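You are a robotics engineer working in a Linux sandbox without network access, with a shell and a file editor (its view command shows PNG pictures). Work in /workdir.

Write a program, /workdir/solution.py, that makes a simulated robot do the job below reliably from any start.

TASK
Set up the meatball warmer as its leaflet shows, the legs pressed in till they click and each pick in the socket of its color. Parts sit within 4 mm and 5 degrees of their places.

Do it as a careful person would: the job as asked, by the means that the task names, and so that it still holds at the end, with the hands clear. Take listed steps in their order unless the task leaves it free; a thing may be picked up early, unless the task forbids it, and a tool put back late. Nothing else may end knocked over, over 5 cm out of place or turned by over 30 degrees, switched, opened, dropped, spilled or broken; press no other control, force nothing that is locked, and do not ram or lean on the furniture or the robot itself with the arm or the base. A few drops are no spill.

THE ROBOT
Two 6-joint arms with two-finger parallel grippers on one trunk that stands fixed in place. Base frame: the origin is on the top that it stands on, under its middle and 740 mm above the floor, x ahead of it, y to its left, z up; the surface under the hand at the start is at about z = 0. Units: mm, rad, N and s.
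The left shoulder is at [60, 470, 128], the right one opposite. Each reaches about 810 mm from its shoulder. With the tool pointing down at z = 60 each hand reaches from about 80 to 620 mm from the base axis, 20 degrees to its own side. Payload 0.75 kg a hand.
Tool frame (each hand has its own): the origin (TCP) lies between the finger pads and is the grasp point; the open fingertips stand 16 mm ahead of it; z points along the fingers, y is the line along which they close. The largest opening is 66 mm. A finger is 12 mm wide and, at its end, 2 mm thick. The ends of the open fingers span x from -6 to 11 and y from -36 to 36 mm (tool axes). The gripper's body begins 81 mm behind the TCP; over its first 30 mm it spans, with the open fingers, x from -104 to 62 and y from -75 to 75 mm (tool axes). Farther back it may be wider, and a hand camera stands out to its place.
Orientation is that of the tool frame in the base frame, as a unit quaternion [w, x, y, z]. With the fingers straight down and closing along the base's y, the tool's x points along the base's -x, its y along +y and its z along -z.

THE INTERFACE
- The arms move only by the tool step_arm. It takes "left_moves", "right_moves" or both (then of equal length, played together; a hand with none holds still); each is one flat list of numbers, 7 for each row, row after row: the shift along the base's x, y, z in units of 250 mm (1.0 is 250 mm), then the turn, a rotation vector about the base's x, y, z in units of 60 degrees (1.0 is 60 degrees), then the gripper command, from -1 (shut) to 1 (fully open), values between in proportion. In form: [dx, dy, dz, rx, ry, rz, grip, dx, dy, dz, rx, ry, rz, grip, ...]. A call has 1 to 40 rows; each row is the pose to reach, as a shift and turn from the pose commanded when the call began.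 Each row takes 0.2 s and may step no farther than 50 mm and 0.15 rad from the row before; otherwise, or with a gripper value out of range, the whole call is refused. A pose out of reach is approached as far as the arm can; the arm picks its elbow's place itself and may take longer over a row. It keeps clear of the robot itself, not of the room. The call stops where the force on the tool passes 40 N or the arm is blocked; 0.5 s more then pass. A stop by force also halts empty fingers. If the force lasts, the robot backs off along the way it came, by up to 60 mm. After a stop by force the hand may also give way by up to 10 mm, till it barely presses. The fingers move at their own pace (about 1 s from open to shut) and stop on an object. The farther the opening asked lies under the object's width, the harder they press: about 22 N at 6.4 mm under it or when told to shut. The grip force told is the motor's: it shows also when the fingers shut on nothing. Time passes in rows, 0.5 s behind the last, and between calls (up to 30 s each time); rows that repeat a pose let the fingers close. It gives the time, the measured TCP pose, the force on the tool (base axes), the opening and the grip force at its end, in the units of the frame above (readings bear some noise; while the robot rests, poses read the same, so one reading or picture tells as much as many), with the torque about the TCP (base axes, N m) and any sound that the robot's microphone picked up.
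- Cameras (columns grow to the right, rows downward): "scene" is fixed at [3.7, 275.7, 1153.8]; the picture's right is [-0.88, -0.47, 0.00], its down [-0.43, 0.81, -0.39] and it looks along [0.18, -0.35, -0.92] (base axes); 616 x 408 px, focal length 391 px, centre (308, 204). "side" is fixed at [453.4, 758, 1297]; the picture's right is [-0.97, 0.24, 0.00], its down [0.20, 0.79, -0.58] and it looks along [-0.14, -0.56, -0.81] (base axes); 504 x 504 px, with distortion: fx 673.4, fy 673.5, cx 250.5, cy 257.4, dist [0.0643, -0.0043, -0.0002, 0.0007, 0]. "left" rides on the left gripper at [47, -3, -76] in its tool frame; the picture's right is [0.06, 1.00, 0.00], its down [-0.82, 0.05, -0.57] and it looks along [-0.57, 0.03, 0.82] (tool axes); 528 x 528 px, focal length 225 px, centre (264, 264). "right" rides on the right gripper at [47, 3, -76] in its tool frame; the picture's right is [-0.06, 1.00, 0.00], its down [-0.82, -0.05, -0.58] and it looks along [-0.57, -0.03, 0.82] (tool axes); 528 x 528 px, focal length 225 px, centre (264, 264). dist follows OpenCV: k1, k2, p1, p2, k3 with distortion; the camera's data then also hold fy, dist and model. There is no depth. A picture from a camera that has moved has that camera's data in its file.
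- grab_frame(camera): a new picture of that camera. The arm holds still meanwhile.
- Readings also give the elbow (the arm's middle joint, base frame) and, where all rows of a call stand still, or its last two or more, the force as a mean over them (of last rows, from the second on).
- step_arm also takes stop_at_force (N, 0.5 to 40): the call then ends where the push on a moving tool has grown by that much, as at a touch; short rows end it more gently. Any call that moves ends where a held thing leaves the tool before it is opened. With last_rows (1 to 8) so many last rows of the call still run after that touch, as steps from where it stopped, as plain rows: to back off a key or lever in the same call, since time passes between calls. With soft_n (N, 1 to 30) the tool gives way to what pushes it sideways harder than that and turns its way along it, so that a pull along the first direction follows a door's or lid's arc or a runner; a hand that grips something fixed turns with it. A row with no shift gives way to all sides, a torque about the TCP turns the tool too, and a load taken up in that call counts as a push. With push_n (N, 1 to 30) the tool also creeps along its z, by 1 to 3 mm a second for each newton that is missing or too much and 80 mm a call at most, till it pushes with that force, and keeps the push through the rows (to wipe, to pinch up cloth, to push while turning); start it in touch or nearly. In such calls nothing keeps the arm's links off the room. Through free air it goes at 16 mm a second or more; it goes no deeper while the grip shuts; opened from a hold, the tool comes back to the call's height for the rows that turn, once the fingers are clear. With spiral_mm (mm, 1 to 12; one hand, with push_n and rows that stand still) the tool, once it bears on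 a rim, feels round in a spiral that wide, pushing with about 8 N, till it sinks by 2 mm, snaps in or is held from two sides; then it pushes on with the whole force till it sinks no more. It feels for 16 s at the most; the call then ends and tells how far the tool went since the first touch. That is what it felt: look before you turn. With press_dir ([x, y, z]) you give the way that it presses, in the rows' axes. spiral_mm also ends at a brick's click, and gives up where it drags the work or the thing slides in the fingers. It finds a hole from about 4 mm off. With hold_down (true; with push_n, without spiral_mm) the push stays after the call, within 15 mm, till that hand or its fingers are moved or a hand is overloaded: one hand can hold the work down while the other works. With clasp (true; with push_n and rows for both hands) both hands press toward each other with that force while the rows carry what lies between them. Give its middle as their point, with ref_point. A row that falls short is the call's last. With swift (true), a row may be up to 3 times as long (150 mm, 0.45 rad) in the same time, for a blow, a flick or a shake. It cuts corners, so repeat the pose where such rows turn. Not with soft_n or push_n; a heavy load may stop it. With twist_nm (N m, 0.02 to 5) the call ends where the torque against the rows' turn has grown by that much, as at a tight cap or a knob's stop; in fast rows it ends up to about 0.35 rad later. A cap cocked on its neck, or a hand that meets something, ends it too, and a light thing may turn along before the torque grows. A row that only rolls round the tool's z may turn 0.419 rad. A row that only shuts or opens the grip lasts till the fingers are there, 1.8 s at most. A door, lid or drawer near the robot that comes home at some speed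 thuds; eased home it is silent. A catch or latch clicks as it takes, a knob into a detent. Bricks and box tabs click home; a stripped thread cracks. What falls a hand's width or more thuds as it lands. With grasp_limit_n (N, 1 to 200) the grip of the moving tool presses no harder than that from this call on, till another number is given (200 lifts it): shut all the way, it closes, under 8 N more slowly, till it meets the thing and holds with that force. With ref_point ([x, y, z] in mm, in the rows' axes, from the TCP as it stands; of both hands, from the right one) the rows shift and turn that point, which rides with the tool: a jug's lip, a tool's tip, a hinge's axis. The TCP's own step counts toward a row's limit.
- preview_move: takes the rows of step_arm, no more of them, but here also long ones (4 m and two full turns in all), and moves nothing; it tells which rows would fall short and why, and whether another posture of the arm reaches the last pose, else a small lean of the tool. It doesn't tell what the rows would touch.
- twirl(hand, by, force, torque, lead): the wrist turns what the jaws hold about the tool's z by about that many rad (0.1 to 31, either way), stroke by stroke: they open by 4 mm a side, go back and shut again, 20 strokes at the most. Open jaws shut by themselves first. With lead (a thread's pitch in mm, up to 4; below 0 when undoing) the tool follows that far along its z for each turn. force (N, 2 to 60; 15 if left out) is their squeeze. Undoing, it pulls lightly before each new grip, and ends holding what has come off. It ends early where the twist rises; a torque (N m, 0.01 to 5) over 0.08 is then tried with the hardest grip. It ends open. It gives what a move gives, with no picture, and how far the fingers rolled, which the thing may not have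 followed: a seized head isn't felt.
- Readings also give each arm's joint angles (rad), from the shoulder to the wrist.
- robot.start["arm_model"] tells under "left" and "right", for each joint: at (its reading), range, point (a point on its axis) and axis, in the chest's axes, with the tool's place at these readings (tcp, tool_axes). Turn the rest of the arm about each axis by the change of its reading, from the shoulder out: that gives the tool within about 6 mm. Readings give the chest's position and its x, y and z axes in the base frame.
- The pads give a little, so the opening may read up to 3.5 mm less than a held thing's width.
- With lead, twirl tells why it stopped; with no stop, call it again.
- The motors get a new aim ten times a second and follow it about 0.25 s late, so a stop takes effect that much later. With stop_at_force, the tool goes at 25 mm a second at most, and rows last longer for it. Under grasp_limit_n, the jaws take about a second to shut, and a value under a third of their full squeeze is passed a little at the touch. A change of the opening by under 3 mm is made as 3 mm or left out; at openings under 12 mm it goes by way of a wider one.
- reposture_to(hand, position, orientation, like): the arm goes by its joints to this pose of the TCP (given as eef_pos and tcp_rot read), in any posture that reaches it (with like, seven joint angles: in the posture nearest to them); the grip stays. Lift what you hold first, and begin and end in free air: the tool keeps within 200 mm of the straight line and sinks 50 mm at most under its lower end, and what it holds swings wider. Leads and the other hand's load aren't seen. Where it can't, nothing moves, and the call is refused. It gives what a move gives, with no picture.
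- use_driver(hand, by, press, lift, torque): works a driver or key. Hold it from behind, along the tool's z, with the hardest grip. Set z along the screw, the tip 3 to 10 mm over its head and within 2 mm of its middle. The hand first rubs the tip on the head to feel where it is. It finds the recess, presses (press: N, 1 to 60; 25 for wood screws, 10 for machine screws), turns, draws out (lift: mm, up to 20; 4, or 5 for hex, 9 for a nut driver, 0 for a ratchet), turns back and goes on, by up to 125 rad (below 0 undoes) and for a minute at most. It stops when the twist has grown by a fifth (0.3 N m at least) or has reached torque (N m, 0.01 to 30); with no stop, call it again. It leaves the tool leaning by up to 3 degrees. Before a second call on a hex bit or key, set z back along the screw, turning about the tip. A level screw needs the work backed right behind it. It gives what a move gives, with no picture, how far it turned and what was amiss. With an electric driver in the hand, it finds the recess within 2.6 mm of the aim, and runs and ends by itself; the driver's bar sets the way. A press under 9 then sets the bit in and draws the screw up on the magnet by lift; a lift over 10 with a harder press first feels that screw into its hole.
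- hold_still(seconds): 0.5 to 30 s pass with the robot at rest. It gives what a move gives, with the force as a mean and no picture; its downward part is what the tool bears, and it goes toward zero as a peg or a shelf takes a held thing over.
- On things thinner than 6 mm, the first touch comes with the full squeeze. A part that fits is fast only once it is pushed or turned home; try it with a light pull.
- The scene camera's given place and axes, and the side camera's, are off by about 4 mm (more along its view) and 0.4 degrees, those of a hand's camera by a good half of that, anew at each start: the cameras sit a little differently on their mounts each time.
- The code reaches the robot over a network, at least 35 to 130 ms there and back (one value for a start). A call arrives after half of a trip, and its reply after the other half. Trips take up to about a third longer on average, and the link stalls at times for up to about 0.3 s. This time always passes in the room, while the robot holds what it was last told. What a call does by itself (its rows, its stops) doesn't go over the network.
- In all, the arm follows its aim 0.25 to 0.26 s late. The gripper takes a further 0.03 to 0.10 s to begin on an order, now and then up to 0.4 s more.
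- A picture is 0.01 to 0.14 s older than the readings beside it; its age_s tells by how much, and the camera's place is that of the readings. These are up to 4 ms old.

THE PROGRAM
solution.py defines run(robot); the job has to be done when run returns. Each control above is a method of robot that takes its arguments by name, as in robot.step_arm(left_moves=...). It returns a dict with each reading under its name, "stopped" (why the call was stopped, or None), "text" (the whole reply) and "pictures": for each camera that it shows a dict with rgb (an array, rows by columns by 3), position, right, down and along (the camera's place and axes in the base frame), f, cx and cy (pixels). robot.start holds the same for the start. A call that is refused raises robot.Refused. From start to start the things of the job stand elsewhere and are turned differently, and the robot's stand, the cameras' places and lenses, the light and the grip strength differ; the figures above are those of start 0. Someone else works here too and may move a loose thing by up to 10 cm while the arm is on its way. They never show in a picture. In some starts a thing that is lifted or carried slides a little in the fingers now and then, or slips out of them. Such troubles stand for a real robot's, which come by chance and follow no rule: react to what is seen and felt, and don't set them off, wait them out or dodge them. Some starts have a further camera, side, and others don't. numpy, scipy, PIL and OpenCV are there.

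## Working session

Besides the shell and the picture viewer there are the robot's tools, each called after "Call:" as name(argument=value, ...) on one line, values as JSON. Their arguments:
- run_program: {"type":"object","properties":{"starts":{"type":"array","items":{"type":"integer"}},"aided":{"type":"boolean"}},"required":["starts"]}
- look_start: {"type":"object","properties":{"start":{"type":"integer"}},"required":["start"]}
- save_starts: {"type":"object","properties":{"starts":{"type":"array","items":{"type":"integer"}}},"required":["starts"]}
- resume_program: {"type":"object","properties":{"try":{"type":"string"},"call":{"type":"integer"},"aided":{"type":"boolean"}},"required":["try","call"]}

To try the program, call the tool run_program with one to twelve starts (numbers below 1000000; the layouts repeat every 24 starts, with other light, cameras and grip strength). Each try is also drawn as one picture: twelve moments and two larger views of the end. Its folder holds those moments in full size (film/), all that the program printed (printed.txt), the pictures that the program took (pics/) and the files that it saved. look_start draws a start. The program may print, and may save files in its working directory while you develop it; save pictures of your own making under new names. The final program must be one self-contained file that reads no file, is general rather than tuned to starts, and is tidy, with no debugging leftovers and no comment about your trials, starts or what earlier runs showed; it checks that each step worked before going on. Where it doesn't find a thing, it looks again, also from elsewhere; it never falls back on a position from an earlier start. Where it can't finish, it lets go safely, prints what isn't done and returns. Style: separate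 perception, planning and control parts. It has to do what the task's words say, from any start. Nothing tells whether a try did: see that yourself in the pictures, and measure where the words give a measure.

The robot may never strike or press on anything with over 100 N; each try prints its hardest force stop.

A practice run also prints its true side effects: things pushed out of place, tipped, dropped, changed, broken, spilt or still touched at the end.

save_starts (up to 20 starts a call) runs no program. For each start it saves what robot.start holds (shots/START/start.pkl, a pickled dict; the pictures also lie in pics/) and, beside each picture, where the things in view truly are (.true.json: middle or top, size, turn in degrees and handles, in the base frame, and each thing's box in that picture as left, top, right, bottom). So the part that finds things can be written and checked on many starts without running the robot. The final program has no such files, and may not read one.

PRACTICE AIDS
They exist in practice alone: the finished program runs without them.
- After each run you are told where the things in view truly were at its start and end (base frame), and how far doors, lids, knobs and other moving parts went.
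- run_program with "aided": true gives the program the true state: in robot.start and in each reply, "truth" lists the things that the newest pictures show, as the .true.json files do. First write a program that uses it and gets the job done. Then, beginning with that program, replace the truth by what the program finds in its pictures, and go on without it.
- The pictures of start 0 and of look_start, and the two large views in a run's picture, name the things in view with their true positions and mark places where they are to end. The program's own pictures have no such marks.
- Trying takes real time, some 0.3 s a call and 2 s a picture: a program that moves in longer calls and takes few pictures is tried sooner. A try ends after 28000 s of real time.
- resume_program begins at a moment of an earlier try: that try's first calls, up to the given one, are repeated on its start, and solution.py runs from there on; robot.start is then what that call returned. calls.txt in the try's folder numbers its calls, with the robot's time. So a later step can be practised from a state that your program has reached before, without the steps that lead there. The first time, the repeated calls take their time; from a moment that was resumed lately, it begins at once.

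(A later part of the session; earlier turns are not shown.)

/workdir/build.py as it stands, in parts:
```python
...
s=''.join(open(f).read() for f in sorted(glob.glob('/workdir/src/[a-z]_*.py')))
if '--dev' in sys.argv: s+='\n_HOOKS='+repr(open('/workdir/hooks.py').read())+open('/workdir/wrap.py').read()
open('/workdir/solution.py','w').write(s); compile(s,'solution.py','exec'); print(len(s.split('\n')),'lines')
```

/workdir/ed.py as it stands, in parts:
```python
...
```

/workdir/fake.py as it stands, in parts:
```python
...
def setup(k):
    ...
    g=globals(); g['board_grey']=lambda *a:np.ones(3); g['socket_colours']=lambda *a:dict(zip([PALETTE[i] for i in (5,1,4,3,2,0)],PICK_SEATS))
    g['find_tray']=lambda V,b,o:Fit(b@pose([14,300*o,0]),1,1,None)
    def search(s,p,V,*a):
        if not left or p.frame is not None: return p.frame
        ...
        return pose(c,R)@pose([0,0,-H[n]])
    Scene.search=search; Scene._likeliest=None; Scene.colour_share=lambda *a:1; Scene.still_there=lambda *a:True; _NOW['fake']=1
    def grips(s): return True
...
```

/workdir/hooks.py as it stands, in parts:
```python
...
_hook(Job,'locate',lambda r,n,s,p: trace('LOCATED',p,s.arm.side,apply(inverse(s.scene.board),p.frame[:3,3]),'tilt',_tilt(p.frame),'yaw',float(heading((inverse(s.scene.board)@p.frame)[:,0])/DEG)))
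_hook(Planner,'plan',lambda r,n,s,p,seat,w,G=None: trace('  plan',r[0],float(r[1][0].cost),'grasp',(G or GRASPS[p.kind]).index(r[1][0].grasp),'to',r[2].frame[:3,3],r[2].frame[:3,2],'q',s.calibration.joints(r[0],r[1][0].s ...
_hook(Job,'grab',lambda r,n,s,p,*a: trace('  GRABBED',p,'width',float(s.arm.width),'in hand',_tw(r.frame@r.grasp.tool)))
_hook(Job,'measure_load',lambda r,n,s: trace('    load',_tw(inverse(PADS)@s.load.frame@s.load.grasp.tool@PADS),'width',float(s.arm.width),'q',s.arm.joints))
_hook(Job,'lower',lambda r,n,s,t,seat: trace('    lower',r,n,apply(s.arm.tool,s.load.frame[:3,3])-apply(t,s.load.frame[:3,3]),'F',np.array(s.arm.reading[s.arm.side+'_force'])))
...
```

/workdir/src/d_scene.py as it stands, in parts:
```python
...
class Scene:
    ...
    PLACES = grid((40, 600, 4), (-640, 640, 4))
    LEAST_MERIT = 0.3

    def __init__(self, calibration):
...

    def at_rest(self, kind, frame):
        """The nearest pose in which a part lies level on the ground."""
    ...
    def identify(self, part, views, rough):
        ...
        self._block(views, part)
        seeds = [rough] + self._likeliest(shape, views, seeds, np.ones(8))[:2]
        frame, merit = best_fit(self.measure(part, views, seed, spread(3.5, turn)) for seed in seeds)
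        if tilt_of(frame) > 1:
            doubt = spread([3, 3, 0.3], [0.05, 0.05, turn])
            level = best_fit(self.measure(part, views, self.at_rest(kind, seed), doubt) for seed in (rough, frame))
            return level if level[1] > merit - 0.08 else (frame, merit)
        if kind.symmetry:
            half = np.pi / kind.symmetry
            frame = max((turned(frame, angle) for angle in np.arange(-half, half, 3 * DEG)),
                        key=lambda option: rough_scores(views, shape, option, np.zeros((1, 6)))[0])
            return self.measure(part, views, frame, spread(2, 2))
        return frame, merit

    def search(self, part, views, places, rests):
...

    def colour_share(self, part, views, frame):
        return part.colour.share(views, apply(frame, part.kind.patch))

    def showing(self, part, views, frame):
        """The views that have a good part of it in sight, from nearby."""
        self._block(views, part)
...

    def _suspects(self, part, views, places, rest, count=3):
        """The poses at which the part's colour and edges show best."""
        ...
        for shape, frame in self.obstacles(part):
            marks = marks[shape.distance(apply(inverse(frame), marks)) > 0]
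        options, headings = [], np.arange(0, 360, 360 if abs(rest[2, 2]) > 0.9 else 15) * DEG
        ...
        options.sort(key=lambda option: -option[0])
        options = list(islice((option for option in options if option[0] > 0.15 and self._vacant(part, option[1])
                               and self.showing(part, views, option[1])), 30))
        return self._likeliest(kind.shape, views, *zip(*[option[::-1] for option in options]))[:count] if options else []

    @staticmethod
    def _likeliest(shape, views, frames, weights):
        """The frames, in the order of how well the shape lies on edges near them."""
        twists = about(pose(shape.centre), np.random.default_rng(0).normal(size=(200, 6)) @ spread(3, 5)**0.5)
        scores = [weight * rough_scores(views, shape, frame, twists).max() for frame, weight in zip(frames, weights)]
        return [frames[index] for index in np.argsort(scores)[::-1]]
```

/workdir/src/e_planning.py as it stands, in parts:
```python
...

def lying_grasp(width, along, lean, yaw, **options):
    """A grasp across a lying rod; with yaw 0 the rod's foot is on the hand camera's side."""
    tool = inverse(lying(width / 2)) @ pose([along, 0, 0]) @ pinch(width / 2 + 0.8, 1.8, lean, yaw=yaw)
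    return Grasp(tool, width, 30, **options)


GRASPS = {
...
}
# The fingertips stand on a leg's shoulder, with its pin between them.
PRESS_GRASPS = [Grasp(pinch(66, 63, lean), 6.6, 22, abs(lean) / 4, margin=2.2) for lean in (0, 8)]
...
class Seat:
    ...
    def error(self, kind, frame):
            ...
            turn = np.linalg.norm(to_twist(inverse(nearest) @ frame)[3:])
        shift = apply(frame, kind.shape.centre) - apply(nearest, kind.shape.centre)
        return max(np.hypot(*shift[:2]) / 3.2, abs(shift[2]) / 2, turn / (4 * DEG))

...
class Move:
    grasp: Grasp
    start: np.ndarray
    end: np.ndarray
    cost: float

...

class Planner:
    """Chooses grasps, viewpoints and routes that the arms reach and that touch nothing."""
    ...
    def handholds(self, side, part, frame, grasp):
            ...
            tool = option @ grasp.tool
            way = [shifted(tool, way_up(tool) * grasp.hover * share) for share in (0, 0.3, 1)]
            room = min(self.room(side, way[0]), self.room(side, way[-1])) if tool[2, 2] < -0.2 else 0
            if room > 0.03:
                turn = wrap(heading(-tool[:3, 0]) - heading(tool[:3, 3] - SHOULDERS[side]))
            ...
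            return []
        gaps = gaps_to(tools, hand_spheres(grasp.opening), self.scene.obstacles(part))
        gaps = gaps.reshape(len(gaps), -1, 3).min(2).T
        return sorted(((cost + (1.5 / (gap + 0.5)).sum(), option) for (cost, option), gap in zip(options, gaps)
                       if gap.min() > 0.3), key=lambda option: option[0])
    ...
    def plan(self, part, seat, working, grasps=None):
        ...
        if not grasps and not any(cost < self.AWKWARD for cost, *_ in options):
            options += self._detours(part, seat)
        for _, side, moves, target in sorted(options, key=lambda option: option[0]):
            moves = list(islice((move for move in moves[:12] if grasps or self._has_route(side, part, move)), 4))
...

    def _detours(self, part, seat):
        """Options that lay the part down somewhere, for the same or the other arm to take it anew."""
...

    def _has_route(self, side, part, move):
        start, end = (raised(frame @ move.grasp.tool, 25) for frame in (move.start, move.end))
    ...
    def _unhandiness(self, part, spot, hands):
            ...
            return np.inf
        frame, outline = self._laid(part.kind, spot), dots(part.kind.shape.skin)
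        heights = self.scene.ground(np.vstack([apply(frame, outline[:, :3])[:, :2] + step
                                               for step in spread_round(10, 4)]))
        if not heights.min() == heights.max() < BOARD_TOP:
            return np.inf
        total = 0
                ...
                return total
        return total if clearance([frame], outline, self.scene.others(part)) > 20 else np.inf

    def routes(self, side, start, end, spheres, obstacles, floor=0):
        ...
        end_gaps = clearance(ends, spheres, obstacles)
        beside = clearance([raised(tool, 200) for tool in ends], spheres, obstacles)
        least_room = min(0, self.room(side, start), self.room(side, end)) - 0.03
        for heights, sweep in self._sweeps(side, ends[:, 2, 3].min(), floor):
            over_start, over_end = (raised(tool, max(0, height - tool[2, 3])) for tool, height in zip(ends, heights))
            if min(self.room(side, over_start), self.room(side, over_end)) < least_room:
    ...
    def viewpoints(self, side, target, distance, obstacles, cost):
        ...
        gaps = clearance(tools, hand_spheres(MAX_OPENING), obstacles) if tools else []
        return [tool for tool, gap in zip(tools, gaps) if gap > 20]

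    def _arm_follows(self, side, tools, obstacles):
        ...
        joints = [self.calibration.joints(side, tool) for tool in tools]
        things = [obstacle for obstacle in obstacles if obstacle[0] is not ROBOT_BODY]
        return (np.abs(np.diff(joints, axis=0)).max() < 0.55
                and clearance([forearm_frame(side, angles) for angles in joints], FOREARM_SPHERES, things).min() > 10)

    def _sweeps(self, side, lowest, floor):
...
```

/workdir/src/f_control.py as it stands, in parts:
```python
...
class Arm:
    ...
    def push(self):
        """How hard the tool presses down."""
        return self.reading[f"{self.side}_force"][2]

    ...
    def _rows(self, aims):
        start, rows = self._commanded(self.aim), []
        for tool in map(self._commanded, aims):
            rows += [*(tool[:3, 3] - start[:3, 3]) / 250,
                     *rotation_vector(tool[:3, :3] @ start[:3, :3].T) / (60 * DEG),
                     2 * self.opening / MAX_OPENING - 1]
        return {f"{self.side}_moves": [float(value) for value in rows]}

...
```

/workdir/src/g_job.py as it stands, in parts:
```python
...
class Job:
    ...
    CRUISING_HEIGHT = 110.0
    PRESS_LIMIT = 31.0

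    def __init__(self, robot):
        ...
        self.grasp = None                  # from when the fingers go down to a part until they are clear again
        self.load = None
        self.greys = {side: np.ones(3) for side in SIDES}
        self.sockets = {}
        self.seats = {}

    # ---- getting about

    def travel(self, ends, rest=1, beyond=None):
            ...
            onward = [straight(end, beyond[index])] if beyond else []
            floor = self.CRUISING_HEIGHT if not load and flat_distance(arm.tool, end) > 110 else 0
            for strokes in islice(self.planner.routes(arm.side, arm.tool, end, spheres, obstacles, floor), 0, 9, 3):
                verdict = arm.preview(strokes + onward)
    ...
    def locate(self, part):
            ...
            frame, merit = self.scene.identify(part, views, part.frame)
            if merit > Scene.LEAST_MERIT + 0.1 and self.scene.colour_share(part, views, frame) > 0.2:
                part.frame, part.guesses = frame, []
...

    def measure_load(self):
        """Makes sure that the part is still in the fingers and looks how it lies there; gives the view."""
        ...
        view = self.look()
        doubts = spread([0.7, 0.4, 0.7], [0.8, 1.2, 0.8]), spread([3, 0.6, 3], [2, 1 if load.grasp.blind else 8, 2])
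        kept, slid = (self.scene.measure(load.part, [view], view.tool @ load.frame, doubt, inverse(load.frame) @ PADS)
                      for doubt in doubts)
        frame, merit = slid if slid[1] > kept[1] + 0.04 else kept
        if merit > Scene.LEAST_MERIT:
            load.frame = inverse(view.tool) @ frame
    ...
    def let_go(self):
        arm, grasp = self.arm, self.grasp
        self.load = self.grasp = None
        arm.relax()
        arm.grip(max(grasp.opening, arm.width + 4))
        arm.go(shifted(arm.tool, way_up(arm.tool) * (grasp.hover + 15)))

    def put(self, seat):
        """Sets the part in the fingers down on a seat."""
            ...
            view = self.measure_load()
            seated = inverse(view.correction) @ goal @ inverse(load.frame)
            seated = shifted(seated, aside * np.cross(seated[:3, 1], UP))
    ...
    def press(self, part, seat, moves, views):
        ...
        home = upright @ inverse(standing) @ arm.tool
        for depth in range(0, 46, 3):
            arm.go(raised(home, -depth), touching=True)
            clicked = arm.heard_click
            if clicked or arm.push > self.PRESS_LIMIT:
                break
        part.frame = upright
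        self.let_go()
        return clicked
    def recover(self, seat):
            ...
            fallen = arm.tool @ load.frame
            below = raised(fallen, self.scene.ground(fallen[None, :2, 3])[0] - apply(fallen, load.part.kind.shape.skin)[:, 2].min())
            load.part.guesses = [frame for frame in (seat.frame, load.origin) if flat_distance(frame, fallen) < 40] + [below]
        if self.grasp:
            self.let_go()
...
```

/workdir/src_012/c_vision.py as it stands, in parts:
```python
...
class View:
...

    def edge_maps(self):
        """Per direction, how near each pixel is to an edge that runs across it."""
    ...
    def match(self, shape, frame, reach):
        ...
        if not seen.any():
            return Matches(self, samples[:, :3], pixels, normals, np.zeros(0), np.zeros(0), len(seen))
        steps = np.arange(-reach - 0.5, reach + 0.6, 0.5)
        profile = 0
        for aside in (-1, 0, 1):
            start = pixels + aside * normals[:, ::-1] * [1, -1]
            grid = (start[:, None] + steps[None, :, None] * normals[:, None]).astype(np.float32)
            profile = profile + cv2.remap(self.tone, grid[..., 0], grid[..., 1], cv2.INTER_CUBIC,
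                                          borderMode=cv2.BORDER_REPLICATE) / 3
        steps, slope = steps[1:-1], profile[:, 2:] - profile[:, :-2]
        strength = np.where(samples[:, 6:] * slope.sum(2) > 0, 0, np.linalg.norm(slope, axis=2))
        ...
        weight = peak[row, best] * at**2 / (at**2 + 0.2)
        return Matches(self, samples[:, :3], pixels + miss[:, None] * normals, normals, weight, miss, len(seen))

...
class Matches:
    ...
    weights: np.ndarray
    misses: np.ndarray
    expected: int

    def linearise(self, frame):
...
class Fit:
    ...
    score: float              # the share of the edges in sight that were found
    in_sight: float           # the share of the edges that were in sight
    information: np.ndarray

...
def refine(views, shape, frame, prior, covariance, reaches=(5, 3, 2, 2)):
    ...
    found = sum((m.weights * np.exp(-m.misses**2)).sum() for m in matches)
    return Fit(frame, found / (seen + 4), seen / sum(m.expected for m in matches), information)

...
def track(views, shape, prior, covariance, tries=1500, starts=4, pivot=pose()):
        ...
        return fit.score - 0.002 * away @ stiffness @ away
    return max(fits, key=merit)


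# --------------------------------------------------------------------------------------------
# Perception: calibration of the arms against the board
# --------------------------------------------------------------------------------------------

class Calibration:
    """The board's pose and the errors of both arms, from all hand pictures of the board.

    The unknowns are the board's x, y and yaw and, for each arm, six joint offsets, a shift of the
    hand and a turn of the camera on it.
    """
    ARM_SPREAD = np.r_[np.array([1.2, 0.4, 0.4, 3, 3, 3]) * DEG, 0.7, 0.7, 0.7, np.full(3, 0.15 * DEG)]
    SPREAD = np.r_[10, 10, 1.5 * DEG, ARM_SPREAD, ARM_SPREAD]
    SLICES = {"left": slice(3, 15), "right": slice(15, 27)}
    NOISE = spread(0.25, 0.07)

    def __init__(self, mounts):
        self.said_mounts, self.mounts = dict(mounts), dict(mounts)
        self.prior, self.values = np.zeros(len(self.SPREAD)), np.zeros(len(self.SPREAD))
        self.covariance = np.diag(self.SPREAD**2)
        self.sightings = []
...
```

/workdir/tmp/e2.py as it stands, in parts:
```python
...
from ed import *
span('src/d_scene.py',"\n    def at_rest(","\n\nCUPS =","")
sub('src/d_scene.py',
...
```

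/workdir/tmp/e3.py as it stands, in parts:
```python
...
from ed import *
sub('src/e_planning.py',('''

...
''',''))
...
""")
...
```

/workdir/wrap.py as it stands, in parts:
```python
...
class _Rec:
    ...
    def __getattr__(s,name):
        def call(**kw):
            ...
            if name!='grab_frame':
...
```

View /workdir/tmp/o.png

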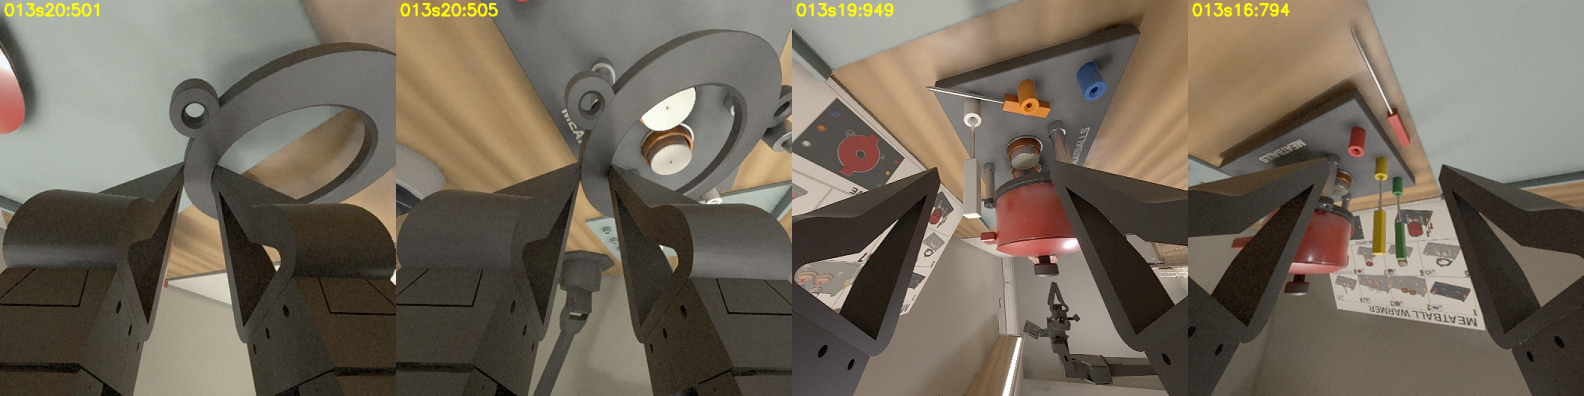

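```bash
cd /workdir && cp -r src src_013 && python3 - <<'E'
from ed import *
# ---- vision
sub('src/c_vision.py',
('''    def edge_maps(self):''','''    def tones(self, pixels):
        """The smoothed picture, read at a table of points between its pixels."""
        pixels = pixels.astype(np.float32)
        return cv2.remap(self.tone, pixels[..., 0], pixels[..., 1], cv2.INTER_CUBIC, borderMode=cv2.BORDER_REPLICATE)

    def edge_maps(self):'''),
('''        profile = 0
        for aside in (-1, 0, 1):
            start = pixels + aside * normals[:, ::-1] * [1, -1]
            grid = (start[:, None] + steps[None, :, None] * normals[:, None]).astype(np.float32)
            profile = profile + cv2.remap(self.tone, grid[..., 0], grid[..., 1], cv2.INTER_CUBIC,
                                          borderMode=cv2.BORDER_REPLICATE) / 3
''','''        lines, tangents = pixels[:, None] + steps[:, None] * normals[:, None], normals[:, None, ::-1] * [1, -1]
        profile = sum(self.tones(lines + aside * tangents) for aside in (-1, 0, 1)) / 3
'''),
("np.zeros(0), np.zeros(0), len(seen))","np.zeros(0), np.zeros(0))"),
("normals, weight, miss, len(seen))","normals, weight, miss)"),
("    misses: np.ndarray\n    expected: int\n","    misses: np.ndarray\n"),
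("    in_sight: float           # the share of the edges that were in sight\n",""),
("found / (seen + 4), seen / sum(m.expected for m in matches), information)","found / (seen + 4), information)"),
('''    return max(fits, key=merit)

''','''    return max(fits, key=merit)


def tip_pixel(view, frame):
    """Where a pick's thin shaft ends in a picture, looked for along the line that it is thought to lie on."""
    heights = np.arange(60, -60, -0.5)
    axis = apply(frame, np.outer(heights, UP))
    aside = unit(np.cross(frame[:3, 2], axis[0] - view.camera[:3, 3]))

    def ridge(stray):
        offsets = np.array([-2.1, -0.6, 0, 0.6, 2.1])[:, None] + stray * (1 - heights / 90)
        left, *inner, right = view.tones(view.project(axis + offsets[..., None] * aside))
        contrast = np.maximum(((inner - left) * (inner - right)).sum(-1), 0).max(0)
        return contrast / (contrast + 0.4)

    shaft = max(map(ridge, np.arange(-2.5, 2.6, 0.25)), key=lambda values: values[heights > 0].sum())
    ends = np.convolve(shaft, np.r_[np.full(6, -0.7 / 6), np.full(50, 1 / 50)], "valid")
    tips = heights[50:50 + len(ends)] + 2.5
    best = np.argmax(ends - 0.25 * tips**2 / (tips**2 + 36))
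    return view.project(apply(frame, UP * tips[best] * (ends[best] > 0.55)))

'''))
sub('fake.py',("1,1,None)","1,None)"))
# ---- scene
sub('src/d_scene.py',
('''    def at_rest(self, kind, frame):''','''    def on_the_flat(self, kind, frame, margin):
        """Whether a part is wholly over the table or wholly over a tray."""
        outline = apply(frame, kind.shape.skin)[:, :2]
        heights = self.ground(np.vstack([outline + step for step in spread_round(margin, 4)]))
        return heights.min() == heights.max() < BOARD_TOP

    def at_rest(self, kind, frame):'''),
('''        if tilt_of(frame) > 1:
            doubt = spread([3, 3, 0.3], [0.05, 0.05, turn])
            level = best_fit(self.measure(part, views, self.at_rest(kind, seed), doubt) for seed in (rough, frame))
            return level if level[1] > merit - 0.08 else (frame, merit)
        if kind.symmetry:
            half = np.pi / kind.symmetry
            frame = max((turned(frame, angle) for angle in np.arange(-half, half, 3 * DEG)),
                        key=lambda option: rough_scores(views, shape, option, np.zeros((1, 6)))[0])
            return self.measure(part, views, frame, spread(2, 2))
        return frame, merit
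''','''        if kind.symmetry and tilt_of(frame) < 1:
            half = np.pi / kind.symmetry
            frame = max((turned(frame, angle) for angle in np.arange(-half, half, 3 * DEG)),
                        key=lambda option: rough_scores(views, shape, option, np.zeros((1, 6)))[0])
            frame, merit = self.measure(part, views, frame, spread(2, 2))
        if tilt_of(frame) > 1 or self.on_the_flat(kind, frame, 1):
            doubt = spread([3, 3, 0.7], [0.05, 0.05, turn])
            level = best_fit(self.measure(part, views, self.at_rest(kind, seed), doubt) for seed in (rough, frame))
            if level[1] > merit - 0.08:
                return level
        return frame, merit

    def follow_in_hand(self, part, view, frame, pads):
        """Fits a part that was last seen at a pose in the fingers, and may have slid or turned about their pads."""
        def pivoted(vector):
            return pads @ pose(axes=rotation(vector)) @ inverse(pads) @ frame

        def fitted(seed, shift, turn):
            return self.measure(part, [view], seed, spread(shift, turn), inverse(seed) @ pads)

        turns = np.arange(-30, 30.1, 0.25) * DEG
        if part.kind is PICKS and view.sees(frame[None, :3, 3])[0]:
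            tip = tip_pixel(view, frame)
            frame = min((pivoted([0, turn, 0]) for turn in turns),
                        key=lambda option: np.linalg.norm(view.project(option[:3, 3]) - tip))
            return fitted(frame, [0.7, 0.4, 0.7], [0.8, 0.3, 0.8])
        kept = fitted(frame, [0.7, 0.4, 0.7], [0.8, 1.2, 0.8])
        fits = [fitted(frame, [3, 0.6, 3], [2, 1 if part.kind.shape is PICK else 6, 2])]
        if max(kept[1], fits[0][1]) < 0.42:
            seeds = [pivoted([*turn, 0]) for turn in product(turns[::24], repeat=2)]
            seeds = self._likeliest(part.kind.shape, [view], seeds, np.ones(len(seeds)))
            fits += [fitted(seed, 3, 4) for seed in seeds[:4]]
        return best_fit([kept] + [fit for fit in fits if fit[1] > max(kept[1] + 0.04, 0.42)])
'''),
('''    def colour_share(self, part, views, frame):
        return part''','''    def colour_share(self, part, views, frame):
        """How much of a part shows its colour; the sides of a standing pick are too shaded to tell."""
        if part.kind is PICKS and tilt_of(frame) < 1:
            return 1.0
        return part'''),
("def _suspects(self, part, views, places, rest, count=3):","def _suspects(self, part, views, places, rest):"),
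("marks = marks[shape.distance(apply(inverse(frame), marks)) > 0]","marks = marks[shape.distance(apply(inverse(frame), marks)) > 24 * (shape is LEAFLET)]"),
('''        options = list(islice((option for option in options if option[0] > 0.15 and self._vacant(part, option[1])
                               and self.showing(part, views, option[1])), 30))
        return self._likeliest(kind.shape, views, *zip(*[option[::-1] for option in options]))[:count] if options else []
''','''        options = list(islice(((frame, contrast) for contrast, frame in options if contrast > 0.15
                               and self._vacant(part, frame) and self.showing(part, views, frame)), 30))
        return self._likeliest(kind.shape, views, *zip(*options))[:4] if options else []
'''))
# ---- planning
sub('src/e_planning.py',
('''        shift = apply(frame, kind.shape.centre) - apply(nearest, kind.shape.centre)
        return max(np.hypot(*shift[:2]) / 3.2, abs(shift[2]) / 2, turn / (4 * DEG))''',
'''        # A pick leans as far as its socket lets it, so it is judged at the socket's mouth.
        mark, lean = (UP * 26, 8) if kind is PICKS else (kind.shape.centre, 4)
        shift = apply(frame, mark) - apply(nearest, mark)
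        return max(np.hypot(*shift[:2]) / 3.2, abs(shift[2]) / 2, turn / (lean * DEG))'''),
("    start: np.ndarray\n    end: np.ndarray\n","    start: np.ndarray    # the part's poses\n    end: np.ndarray\n"),
('''        frame, outline = self._laid(part.kind, spot), dots(part.kind.shape.skin)
        heights = self.scene.ground(np.vstack([apply(frame, outline[:, :3])[:, :2] + step
                                               for step in spread_round(10, 4)]))
        if not heights.min() == heights.max() < BOARD_TOP:
''','''        frame = self._laid(part.kind, spot)
        if not self.scene.on_the_flat(part.kind, frame, 10):
'''),
("clearance([frame], outline, self","clearance([frame], dots(part.kind.shape.skin), self"),
('''        things = [obstacle for obstacle in obstacles if obstacle[0] is not ROBOT_BODY]
        return (np.abs(np.diff(joints, axis=0)).max() < 0.55
                and clearance([forearm_frame(side, angles) for angles in joints], FOREARM_SPHERES, things).min() > 10)
''','''        gaps = forearm_gaps(side, joints, obstacles)
        return np.abs(np.diff(joints, axis=0)).max() < 0.55 and gaps.min() > min(10, gaps[0] - 2, gaps[-1] - 2)
'''),
('''class Planner:''','''def forearm_gaps(side, joints, obstacles):
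    things = [obstacle for obstacle in obstacles if obstacle[0] is not ROBOT_BODY]
    return clearance([forearm_frame(side, angles) for angles in joints], FOREARM_SPHERES, things)


class Planner:'''),
('''        gaps = gaps_to(tools, hand_spheres(grasp.opening), self.scene.obstacles(part))
        gaps = gaps.reshape(len(gaps), -1, 3).min(2).T
''','''        obstacles = self.scene.obstacles(part)
        gaps = gaps_to(tools, hand_spheres(grasp.opening), obstacles).reshape(len(obstacles), -1, 3).min(2)
        if gaps.min(0).max() < 0.3:
            return []
        joints = [self.calibration.joints(side, tool) for tool in tools[::3]]
        gaps = np.vstack([gaps, forearm_gaps(side, joints, obstacles) - 5]).T
'''),
("        return [tool for tool, gap in zip(tools, gaps) if gap > 20]","        return [tool for tool, gap in zip(tools, gaps) if gap > 20\n                and forearm_gaps(side, [self.calibration.joints(side, tool)], obstacles) > 12]"),
)
# ---- control
sub('src/f_control.py',
('''        start, rows = self._commanded(self.aim), []
        for tool in map(self._commanded, aims):
            rows += [*(tool[:3, 3] - start[:3, 3]) / 250,
                     *rotation_vector(tool[:3, :3] @ start[:3, :3].T) / (60 * DEG),
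                     2 * self.opening / MAX_OPENING - 1]
''','''        start, turn, rows = self._commanded(self.aim), np.zeros(3), []
        for tool in map(self._commanded, aims):
            before, turn = turn, rotation_vector(tool[:3, :3] @ start[:3, :3].T)
            if np.linalg.norm(turn - before) > np.pi:      # past half a turn: keep on the same way round
                turn -= 2 * np.pi * unit(turn)
            rows += [*(tool[:3, 3] - start[:3, 3]) / 250, *turn / (60 * DEG), 2 * self.opening / MAX_OPENING - 1]
'''),
('''        """How hard the tool presses down."""
        return self.reading[f"{self.side}_force"][2]''','''        return np.linalg.norm(self.reading[f"{self.side}_force"])'''))
E
cat > tmp/ih.py <<'E'
import sys; sys.path.insert(0,'/workdir')
from dev import *
PADS=pose([3,0,10])
for a in sys.argv[1:]:
    run,n=a.split(':'); run=run.replace('s','_start'); d=[d for d in dump(run) if d['n']==int(n) and d['pivot'] is not None][0]; sc,p,V=restore(run,d); v=V[0]
    f,m=sc.follow_in_hand(p,v,d['prior'],v.tool@PADS); pads=v.tool@PADS
    print(a,p,'%.2f'%m,to_twist(inverse(pads)@f@inverse(d['prior'])@pads)/np.r_[1,1,1,DEG,DEG,DEG],'tilt %.1f'%(tilt_of(f)/DEG),[t['tilt'] for t in v.truth if str(p) in t['name']])
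E
OMP_NUM_THREADS=1 python3 tmp/ih.py 013s20:505 013s20:501 013s12:840 013s16:761 013s16:1098 013s19:897 013s19:685 013s13:928; cat tmp/a.txt tmp/b.txt | grep "^013_start\(18\|20\)" | cut -c1-300
```

```text
013s20:505 pot ring 0.65 [ 2.4   0.89  0.99 10.98 -6.54 -4.45] tilt 15.6 [15]
013s20:501 pot ring 0.71 [ 1.23  0.18 -0.07  3.67 -0.97  1.36] tilt 10.7 [11]
013s12:840 white pick 0.53 [ 1.29  0.06 -0.01  0.11  0.68  0.1 ] tilt 90.9 [90]
013s16:761 red pick 0.48 [ 0.1   0.08 -0.62  0.02 -0.69 -0.1 ] tilt 0.7 [1]
013s16:1098 orange pick 0.61 [ 0.26 -0.22 -0.12 -0.63  0.01  0.26] tilt 90.0 [90]
013s19:897 orange pick 0.64 [ 0.75  0.25  1.09 -0.43  0.06  0.09] tilt 90.0 [90]
013s19:685 yellow pick 0.59 [-1.   -0.77 -0.34  0.24  1.74 -0.15] tilt 90.1 [89]
013s13:928 red pick 0.68 [-1.86 -0.38  0.83 -0.58 -0.06 -0.89] tilt 90.3 [90]
```

```bash
cd /workdir && cat > tmp/tb.py <<'E'
import sys,time; sys.path.insert(0,'/workdir')
from dev import *
def tumbled(self,part,views,centre):
    kind,shape=part.kind,part.kind.shape
    shifts=grid((-72,73,6),(-72,73,6),(0,49,6))
    ground=self.ground(centre[None,:2])[0]; options=[]
    for tilt in np.arange(15,61,15)*DEG:
        for lean in spread_round(tilt,int(24*np.sin(tilt))):
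            for spin in np.arange(0,360/kind.symmetry,30)*DEG if kind.symmetry and kind is not PICKS else [0]:
                frame=turned(pose(axes=rotation([*lean,0]))@kind.rests[-1],spin)
                frame=shifted(frame,[*(centre-apply(frame,shape.centre))[:2],ground-apply(frame,shape.skin)[:,2].min()])
                s=rough_scores(views,shape,frame,np.c_[shifts@frame[:3,:3],0*shifts])
                options.append((s.max(),shifted(frame,shifts[s.argmax()])))
    options.sort(key=lambda o:-o[0])
    return options[:20]
run='013_start20'; D=[d for d in dump(run) if isinstance(d['doubt'],str)]
print([(d['n'],d['part'],len(d['views']),d['frame'] is not None) for d in D])
d=[d for d in D if d['n']==517][0]; sc,p,V=restore(run,d); print([t for t in V[0].truth if 'ring' in t['name']],[apply(g,p.kind.shape.centre) for g in d['prior']])
t=time.time(); O=tumbled(sc,p,V,apply(d['prior'][-1],p.kind.shape.centre)); print(time.time()-t)
F=sc._likeliest(p.kind.shape,V,[o[1] for o in O],np.ones(20))
for f in F[:5]:
    g,m=sc.identify(p,V,f); print(f[:3,3],f[:3,2],g[:3,3],g[:3,2],'%.2f'%m,sc._vacant(p,g),'%.2f'%sc.colour_share(p,V,g))
montage([draw(v,[(p.kind.shape,sc.identify(p,V,F[0])[0])],1.5,500,.6) for v in V],2,'/workdir/tmp/o.png',1,['',''])
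E
OMP_NUM_THREADS=1 python3 tmp/tb.py; grep "GRABBED\|home_in" runs/013_start1[28]/trace.txt | grep -o "GRABBED [a-z ]* width [0-9.]*" | sort | uniq -c | awk '{print $3,$(NF)}' | grep "pot \|leg" | tr '\n' ';'
```

```text
[(235, 'tea light', 2, True), (483, 'pot ring', 2, True), (517, 'pot ring', 2, False), (523, 'pot ring', 2, False), (559, 'pot ring', 12, False), (598, 'pot ring', 24, False), (604, 'pot ring', 2, False), (610, 'pot ring', 2, False), (646, 'pot ring', 12, False), (684, 'pot ring', 24, False), (690, 'pot ring', 2, False), (696, 'pot ring', 2, False), (732, 'pot ring', 12, False), (770, 'pot ring', 24, False), (776, 'pot ring', 2, True), (1222, 'white pick', 2, True), (1234, 'white pick', 2, False), (1270, 'white pick', 12, False), (1308, 'white pick', 24, False), (1316, 'white pick', 2, False), (1352, 'white pick', 12, False), (1390, 'white pick', 24, False), (1398, 'white pick', 2, False), (1434, 'white pick', 12, False), (1472, 'white pick', 24, False), (1480, 'white pick', 2, False), (1516, 'white pick', 12, False), (1554, 'white pick', 24, False), (1562, 'white pick', 2, False), (1598, 'white pick', 12, False), (1636, 'white pick', 24, False), (1644, 'white pick', 2, False), (1680, 'white pick', 12, False), (1718, 'white pick', 24, False)]
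[{'name': 'pot ring', 'centre': [339.0, -34.0, 71.0], 'size': [135.0, 137.0, 9.0], 'yaw': 44.0, 'tilt': 35, 'foot_top_z': [12.0, 130.0]}] [array([352.42, -48.18,  88.55]), array([338.64, -62.22,  26.61])]
63.69694137573242
[ 350.43 -137.25   68.52] [ 0.   -0.71  0.71] [ 346.47 -155.18   55.14] [ 0.   -0.69  0.73] 0.61 True 0.33
[ 331.58 -134.28   73.94] [ 0.   -0.71  0.71] [ 326.72 -146.65   63.19] [ 0.   -0.69  0.73] 0.59 True 0.22
[ 324.61 -131.42   73.7 ] [ 0.   -0.71  0.71] [ 322.79 -142.1    67.43] [ 0.   -0.69  0.73] 0.59 True 0.31
[ 322.44 -136.42   73.67] [ 0.   -0.71  0.71] [ 321.88 -141.23   68.28] [ 0.   -0.69  0.73] 0.60 True 0.31
[348.35 -65.17  72.12] [ 0.7  -0.51  0.5 ] [350.42 -65.72  68.5 ] [ 0.68 -0.52  0.52] 0.40 True 0.81
leg 13.80;leg 5.70;leg 5.80;pot 16.40;pot 17.00;pot 2.60;pot 2.90;
```

View /workdir/tmp/o.png

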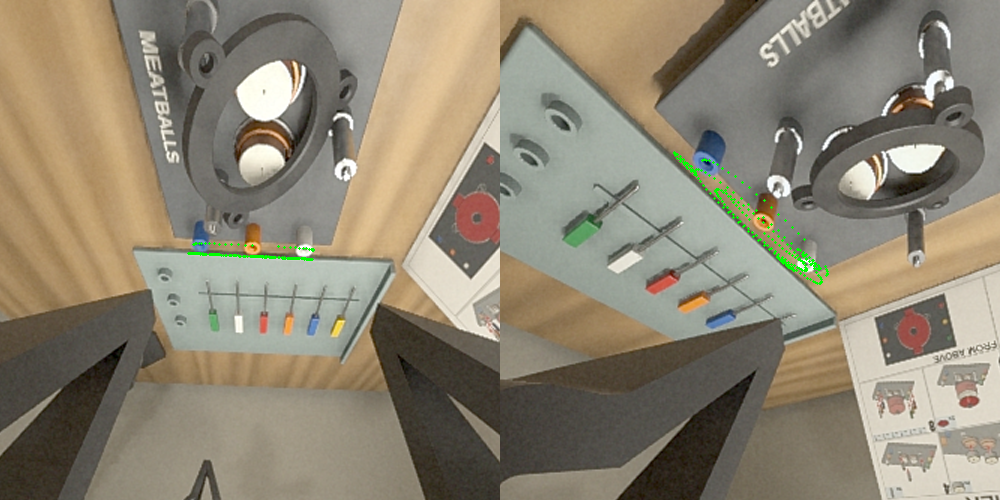

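```bash
cd /workdir && python3 - <<'E'
from ed import *
span('src/d_scene.py','    def follow_in_hand(','    def search(','''    def follow_in_hand(self, part, view, frame, pads, by_tip):
        """Like measure, for a part that may have slid between the fingers' pads or turned about them."""
        def pivoted(x, y):
            return pads @ pose(axes=rotation([x * DEG, y * DEG, 0])) @ inverse(pads) @ frame

        def fitted(seed, shift, turn):
            return self.measure(part, [view], seed, spread(shift, turn), inverse(seed) @ pads)

        # A pick turns in line with the camera, where only its tip shows by how much.
        pitch = 0.3 if part.kind is PICKS else 6
        if by_tip and view.sees(frame[None, :3, 3])[0]:
            tip = tip_pixel(view, frame)
            frame = min((pivoted(0, turn) for turn in np.arange(-30, 30, 0.25)),
                        key=lambda option: np.linalg.norm(view.project(option[:3, 3]) - tip))
        kept = fitted(frame, [0.7, 0.4, 0.7], [0.8, min(pitch, 1.2), 0.8])
        slid = [] if by_tip else [fitted(frame, [3, 0.6, 3], [2, pitch, 2])]
        if part.kind is not PICKS and max(kept[1], slid[0][1]) < self.GOOD_MERIT:
            seeds = [pivoted(*turn) for turn in grid((-30, 31, 6), (-30, 31, 6))]
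            slid += [fitted(seed, 3, 4) for seed in self._likeliest(part.kind.shape, [view], seeds)[:4]]
        return best_fit([kept] + [fit for fit in slid if fit[1] > max(kept[1] + 0.04, self.GOOD_MERIT)])

''')
sub('src/d_scene.py',("    LEAST_MERIT = 0.3\n","    LEAST_MERIT, GOOD_MERIT = 0.3, 0.4\n"),
("seeds, np.ones(8))[:2]","seeds)[:2]"),
("def _likeliest(shape, views, frames, weights):","def _likeliest(shape, views, frames, weights=1):"),
('''        scores = [weight * rough_scores(views, shape, frame, twists).max() for frame, weight in zip(frames, weights)]
        return [frames[index] for index in np.argsort(scores)[::-1]]''','''        scores = np.array([rough_scores(views, shape, frame, twists).max() for frame in frames]) * weights
        return [frames[index] for index in np.argsort(-scores)]'''))
sub('src/e_planning.py',
('''def lying_grasp(width, along, lean, yaw, **options):
    """A grasp across a lying rod; with yaw 0 the rod's foot is on the hand camera's side."""
    tool = inverse(lying(width / 2)) @ pose([along, 0, 0]) @ pinch(width / 2 + 0.8, 1.8, lean, yaw=yaw)
    return Grasp(tool, width, 30, **options)
''','''def lying_grasp(width, along, lean, yaw, roll=0, **options):
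    """A grasp across a lying rod; with yaw 0 the rod's foot is on the hand camera's side."""
    depth = max(width / 2 - 1.8, 3.5) - abs(roll) / 20
    tool = pose([0, 0, along], rot_z(roll * DEG) @ rot_y(-90 * DEG)) @ pinch(0.8, -depth, lean, yaw=yaw)
    return Grasp(tool, width, 30, **options)
'''),
('''# The fingertips stand on''','''# For rods that have fallen into a tight spot.
RESCUE_GRASPS = {
    kind: [lying_grasp(width, along, lean, yaw, roll, cost=abs(lean) / 60 + abs(roll) / 20, margin=3.5, blind=True)
           for (width, along), lean, yaw, roll in product(spots, (-45, -25, 0, 25, 45), (0, 180), (0, -20, 20))]
    for kind, spots in ((LEGS, [(14.6, along) for along in (20, 38, 55)]),
                        (PICKS, [(3, 20), (3, 42), (3, 64), (11.4, 82), (11.4, 100), (11.4, 117)]))
}
# The fingertips stand on'''),
('''            options += self._detours(part, seat)
''','''            options += self._detours(part, seat, GRASPS[part.kind])
        if not grasps and not options:
            options += self._detours(part, seat, RESCUE_GRASPS.get(part.kind, []))
'''))
span('src/e_planning.py','    def _detours(','    def _has_route','''    def _detours(self, part, seat, grasps):
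        """Options that lay the part down somewhere, for the same or the other arm to take it anew."""
        puts = {side: [grasp for grasp in GRASPS[part.kind]
                       if not grasp.blind and self.handholds(side, part, seat.frame, grasp)] for side in SIDES}
        for first in SIDES:
            holds = [(grasp.cost + 2 * part.mishaps[grasp] + options[0][0], grasp) for grasp in grasps
                     if (options := self.handholds(first, part, part.frame, grasp))]
            takes = [grasp for _, grasp in sorted(holds, key=lambda hold: hold[0])[:10]]
            for second in (side for side in SIDES if takes and puts[side]):
                for rest in self.stopovers(part, (second, puts[second]), (first, takes)):
                    there = self.moves(first, part, part.frame, rest, takes)
                    onward = self.moves(second, part, rest.frame, seat)
                    if any(self._has_route(second, part, move) for move in onward[:2]):
                        yield there[0].cost + onward[0].cost + 3, first, there, rest

''')
sub('src/g_job.py',
('''            floor = self.CRUISING_HEIGHT if not load and flat_distance(arm.tool, end) > 110 else 0
''','''            floor = (end[2, 3] - 15 if load else self.CRUISING_HEIGHT) * (flat_distance(arm.tool, end) > 110)
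'''),
("merit > Scene.LEAST_MERIT + 0.1","merit > Scene.GOOD_MERIT"),
('''    def measure_load(self):''','''    def measure_load(self, by_tip=False):'''),
('''        doubts = spread([0.7, 0.4, 0.7], [0.8, 1.2, 0.8]), spread([3, 0.6, 3], [2, 1 if load.grasp.blind else 8, 2])
        kept, slid = (self.scene.measure(load.part, [view], view.tool @ load.frame, doubt, inverse(load.frame) @ PADS)
                      for doubt in doubts)
        frame, merit = slid if slid[1] > kept[1] + 0.04 else kept
''','''        frame, merit = self.scene.follow_in_hand(load.part, view, view.tool @ load.frame, view.tool @ PADS, by_tip)
'''),
('''        self.load = self.grasp = None
        arm.relax()
        arm.grip(max(grasp.opening, arm.width + 4))
        arm.go(shifted(arm.tool, way_up(arm.tool) * (grasp.hover + 15)))
''','''        self.load = None
        with suppress(Trouble):      # the move is cut short if the part leaves the fingers
            arm.relax()
        arm.grip(max(grasp.opening, arm.width + 4))
        arm.go(shifted(arm.tool, way_up(arm.tool) * (grasp.hover + 15)))
        self.grasp = None
'''),
('''        for depth in range(0, 46, 3):
            arm.go(raised(home, -depth), touching=True)
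            clicked = arm.heard_click
            if clicked or arm.push > self.PRESS_LIMIT:
                break
        part.frame = upright
''','''        with suppress(Trouble):      # a stop by force ends the push as well
            for depth in range(0, 46, 3):
                arm.go(raised(home, -depth), touching=True)
                if arm.heard_click or arm.push > self.PRESS_LIMIT:
                    break
        clicked, part.frame = arm.heard_click, upright
'''),
("PRESS_LIMIT = 31.0","PRESS_LIMIT = 33.0"),
('''            below = raised(fallen, self.scene.ground(fallen[None, :2, 3])[0] - apply(fallen, load.part.kind.shape.skin)[:, 2].min())
            load.part.guesses = [frame for frame in (seat.frame, load.origin) if flat_distance(frame, fallen) < 40] + [below]
''','''            near = [frame for frame in (seat.frame, load.origin) if flat_distance(frame, fallen) < 40]
            load.part.guesses = near + [self.scene.at_rest(load.part.kind, fallen)]
'''))
span('src/g_job.py','    def put(self, seat):','            seated = inverse(view','''    def carry(self, seat, heights):
        """Brings the part in the fingers over a seat, at the first height in reach; gives its pose in the seat."""
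        arm, load = self.arm, self.load
        held = replace(load.grasp, tool=inverse(load.frame))
        options = (self.planner.handholds(arm.side, load.part, seat.frame, held)
                   or self.planner.handholds(arm.side, load.part, seat.frame, load.grasp))
        goals = [goal for _, goal in options[:8]]
        if flat_distance(arm.tool @ load.frame, seat.frame) < 20:
            goals.sort(key=lambda goal: np.linalg.norm(goal - arm.tool @ load.frame))
        return goals[self.travel([raised(goal, seat.depth + height) @ held.tool
                                  for height in heights for goal in goals]) % len(goals)]

    def put(self, seat):
        """Sets the part in the fingers down on a seat."""
        arm, load = self.arm, self.load
        part = load.part
        # A single camera judges depth least well, so later tries aim a little nearer or farther.
        for aside in (0, 0, 0.9, -0.9, 0):
            if part.kind.shape.radius > 50:      # a long part that has turned in the fingers needs more room
                self.carry(seat, (55, 35, 16))
                self.measure_load(by_tip=part.kind is PICKS and not load.grasp.blind)
            goal = self.carry(seat, (16,))
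            view = self.measure_load()
''')
sub('hooks.py',("lambda r,n,s: trace('    load'","lambda r,n,s,**k: trace('    load'"),
("(G or GRASPS[p.kind]).index(r[1][0].grasp)","(G or GRASPS[p.kind]+RESCUE_GRASPS.get(p.kind,[])).index(r[1][0].grasp)"))
sub('wrap.py',("'left joints','right joints','every row'","'left joints','right joints','every row','stops so far'"))
sub('fake.py',("Scene._likeliest=None;","Scene._likeliest=None; Scene.follow_in_hand=lambda s,p,v,f,*a:(f,.8);"))
E
sed -n '/def put/,/def lower/p' src/g_job.py; python3 build.py --dev; cat > tmp/ng.py <<'E'
import sys; sys.path.insert(0,'/workdir')
from st import *
for run in sys.argv[1:]:
  for S in [S for S in states(run) if S['why'].startswith('plan')][:1]:
    j=job(S); P=j.planner; p=j.scene.parts[S['index']]; seat=j.seats[p]; t=time.time()
    side,M,to=P.plan(p,seat,j.arm.side); print(run,side,time.time()-t,to.frame[:3,3],[(round(float(m.cost),1),m.grasp.width,m.grasp.tool[2,3].round(),(m.start@m.grasp.tool)[:3,2]) for m in M])
E
OMP_NUM_THREADS=1 python3 tmp/ng.py 013s16 013s19;  OMP_NUM_THREADS=1 python3 tmp/nw.py 013s12:0 013s13:2 013s13:3 | cut -c1-130; cat fakeall.sh
```

```text
    def put(self, seat):
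        """Sets the part in the fingers down on a seat."""
        arm, load = self.arm, self.load
        part = load.part
        # A single camera judges depth least well, so later tries aim a little nearer or farther.
        for aside in (0, 0, 0.9, -0.9, 0):
            if part.kind.shape.radius > 50:      # a long part that has turned in the fingers needs more room
                self.carry(seat, (55, 35, 16))
                self.measure_load(by_tip=part.kind is PICKS and not load.grasp.blind)
            goal = self.carry(seat, (16,))
            view = self.measure_load()
            seated = inverse(view.correction) @ goal @ inverse(load.frame)
            seated = shifted(seated, aside * np.cross(seated[:3, 1], UP))
            arm.home_in(raised(seated, seat.depth + 3), UP, load.frame[:3, 3], 0.6)
            if self.lower(raised(seated, seat.proud), seat.depth + 3 - seat.proud):
                part.frame = goal
                self.let_go()
                return
            arm.go(raised(seated, seat.depth + 16))
        raise Trouble(f"the {part} does not go into its place")

    def lower(self, seated, start):
1956 lines
013s16 left 21.915108680725098 [298.49 176.28  15.7 ] [(4.2, 3, np.float64(17.0), array([-0., -0., -1.])), (4.4, 3, np.float64(39.0), array([-0., -0., -1.])), (5.1, 3, np.float64(23.0), array([-0.42,  0.01, -0.91])), (5.4, 3, np.float64(61.0), array([ 0.42, -0.01, -0.91]))]
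013s19 right 9.076145648956299 [ 220.49 -313.18   15.7 ] [(4.0, 3, np.float64(17.0), array([ 0.,  0., -1.])), (4.6, 3, np.float64(23.0), array([ 0.,  0., -1.])), (4.8, 3, np.float64(17.0), array([-0.38,  0.19, -0.91])), (5.2, 3, np.float64(17.0), array([ 0.15,  0.31, -0.94]))]
013s12:0 675 travel: the left arm finds no way yellow pick q [-1.24  0.74  1.3  -0.8   0.56 -2.13] room 0.14 gap [7.29] [ 182.09 -
   q [-0.71  0.12  1.84 -0.94  0.8   1.32] room 0.55 gap [16.76] [335.03  74.44 166.6 ] routes 4 0.2s [np.float64(0.14), np.float6
   q [-1.25  0.26  1.65  0.82  1.13 -1.66] room 0.13 gap [16.76] [327.57  66.85 166.6 ] routes 2 2.3s [np.float64(0.14), np.float6
013s13:2 772 travel: the left arm finds no way green pick q [-1.25  0.71  1.29 -0.67  0.61  0.9 ] room 0.14 gap [9.35] [ 178.73 -1
   q [-0.59  0.23  1.72 -1.07  0.88 -1.62] room 0.63 gap [16.76] [389.84  77.56 163.93] routes 0 3.1s [np.float64(0.14), np.float6
013s13:3 773 travel: the left arm finds no way green pick q [-1.24  0.71  1.28 -0.67  0.61  0.9 ] room 0.14 gap [9.31] [ 179.22 -1
   q [-1.25  0.7   1.27 -0.65  0.63  0.88] room 0.14 gap [11.71] [ 178.97 -150.19   46.79] routes 0 2.3s [np.float64(0.14), np.flo
cd /workdir; export OMP_NUM_THREADS=1 OPENBLAS_NUM_THREADS=1
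(timeout 1500 python3 fake.py ${1:-0 1 2 3 4 5 6 7 8 9 10 11} > tmp/a.txt 2>&1 & timeout 1500 python3 fake.py ${2:-12 13 14 15 16 17 18 19 20 21 22 23} > tmp/b.txt 2>&1; wait); cat tmp/a.txt tmp/b.txt | cut -c1-200 | head -60
```

```bash
cd /workdir && cat > tmp/dbg.py <<'E'
import sys; sys.path.insert(0,'/workdir')
from st import *
S=states('013s13')[3]; j=job(S); arm=j.arm; P=j.planner; L=j.load
sp=loaded_spheres(arm.width,L.part.kind.shape,L.frame); ob=P.obstacles(arm.side); e=S['ends'][0]
T=[straight(arm.tool,e)(s) for s in np.linspace(0,1,5)]
G=gaps_to(T,sp,ob); print(G.min(0),G.argmin(0)); print(clearance([raised(t,200) for t in (arm.tool,e)],sp,ob))
print(forearm_gaps('left',[j.calibration.joints('left',t) for t in T],ob))
G=gaps_to([raised(arm.tool,h) for h in (0,25,50,100,150,200,250)],sp,ob); print(G.min(0),G.argmin(0),len(ob))
E
OMP_NUM_THREADS=1 python3 tmp/dbg.py
```

```text
[ 9.31  9.97 10.82 11.52 11.71] [10 10 10  8  8]
[40. 40.]
[22.98 25.04 27.13 29.25 31.39]
[ 9.31  6.66  2.72 28.83 40.   40.   40.  ] [10  8  8  8  0  0  0] 25
```

```bash
cd /workdir && python3 - <<'E'
from ed import *
sub('src/e_planning.py',
('''            way = [shifted(tool, way_up(tool) * grasp.hover * share) for share in (0, 0.3, 1)]
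            room = min(self.room(side, way[0]), self.room(side, way[-1])) if tool[2, 2] < -0.2 else 0
''','''            way = [shifted(tool, way_up(tool) * height) for height in (0, 10, grasp.hover, grasp.hover + 35)]
            room = min(self.room(side, way[0]), self.room(side, way[2])) if tool[2, 2] < -0.2 else 0
'''),
("reshape(len(obstacles), -1, 3)","reshape(len(obstacles), -1, 4)"),("tools[::3]","tools[::4]"),
('''        beside = clearance([raised(tool, 200) for tool in ends], spheres, obstacles)
''',''),
('''        for heights, sweep in self._sweeps(side, ends[:, 2, 3].min(), floor):
''','''        # Near its ends a route may keep as close to things as it would high above them, or at last as they do.
        allowances = clearance([raised(tool, 200) for tool in ends], spheres, obstacles), end_gaps
        for beside, (heights, sweep) in product(allowances, self._sweeps(side, ends[:, 2, 3].min(), floor)):
'''))
E
OMP_NUM_THREADS=1 python3 tmp/nw.py 013s13:2 013s13:3 | cut -c1-130; python3 build.py --dev; bash fakeall.sh "0 4 8 13" "14 17 22 12"
```

```text
013s13:2 772 travel: the left arm finds no way green pick q [-1.25  0.71  1.29 -0.67  0.61  0.9 ] room 0.14 gap [9.35] [ 178.73 -1
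   q [-0.59  0.23  1.72 -1.07  0.88 -1.62] room 0.63 gap [16.76] [389.84  77.56 163.93] routes 0 7.5s [np.float64(0.14), np.float6
013s13:3 773 travel: the left arm finds no way green pick q [-1.24  0.71  1.28 -0.67  0.61  0.9 ] room 0.14 gap [9.31] [ 179.22 -1
   q [-1.25  0.7   1.27 -0.65  0.63  0.88] room 0.14 gap [11.71] [ 178.97 -150.19   46.79] routes 4 2.7s [np.float64(0.14), np.flo
1957 lines
0 sim 1116 cpu 84 cover 3 plans 22 max cost 5.51 options 1 ['right 5.15 7 to [86.8 38.8 5.7]', 'left 4.07 1 to [389.8 60.2 21.7]']
4 sim 1145 cpu 112 cover 2 plans 22 max cost 4.99 options 0 ['right 4.65 6 to [ 156.9 -210.6', 'left 4.79 0 to [384.9 111.4 21.7]']
8 sim 1136 cpu 136 cover 3 plans 22 max cost 6.08 options 0 ['right 5.42 6 to [ 142.8 -208.5', 'left 5.68 0 to [372.7 109.6 21.7]']
13 sim 1087 cpu 54 cover 3 plans 22 max cost 5.27 options 0 ['right 5.27 7 to [90.1 25.8 5.7]', 'left 4.24 1 to [389.2 70.3 21.7]']
14 sim 1112 cpu 80 cover 2 plans 22 max cost 5.38 options 0 ['right 4.88 8 to [289.7 81.5 15.7]', 'left 3.24 0 to [384.3 10.7 21.7]']
17 sim 1133 cpu 95 cover 3 plans 22 max cost 4.76 options 0 ['right 4.58 6 to [ 163.9 -204.7', 'left 4.44 0 to [391.2 121.6 21.7]']
22 sim 1107 cpu 77 cover 2 plans 22 max cost 5.11 options 0 ['right 5.11 7 to [94. 17.7 5.7]', 'left 4.04 1 to [394.8 60. 21.7]']
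12 sim 1115 cpu 99 cover 3 plans 22 max cost 5.85 options 1 ['right 5.59 7 to [83.1 27.8 5.7]', 'left 4.26 1 to [380.6 69.4 21.7]']
```

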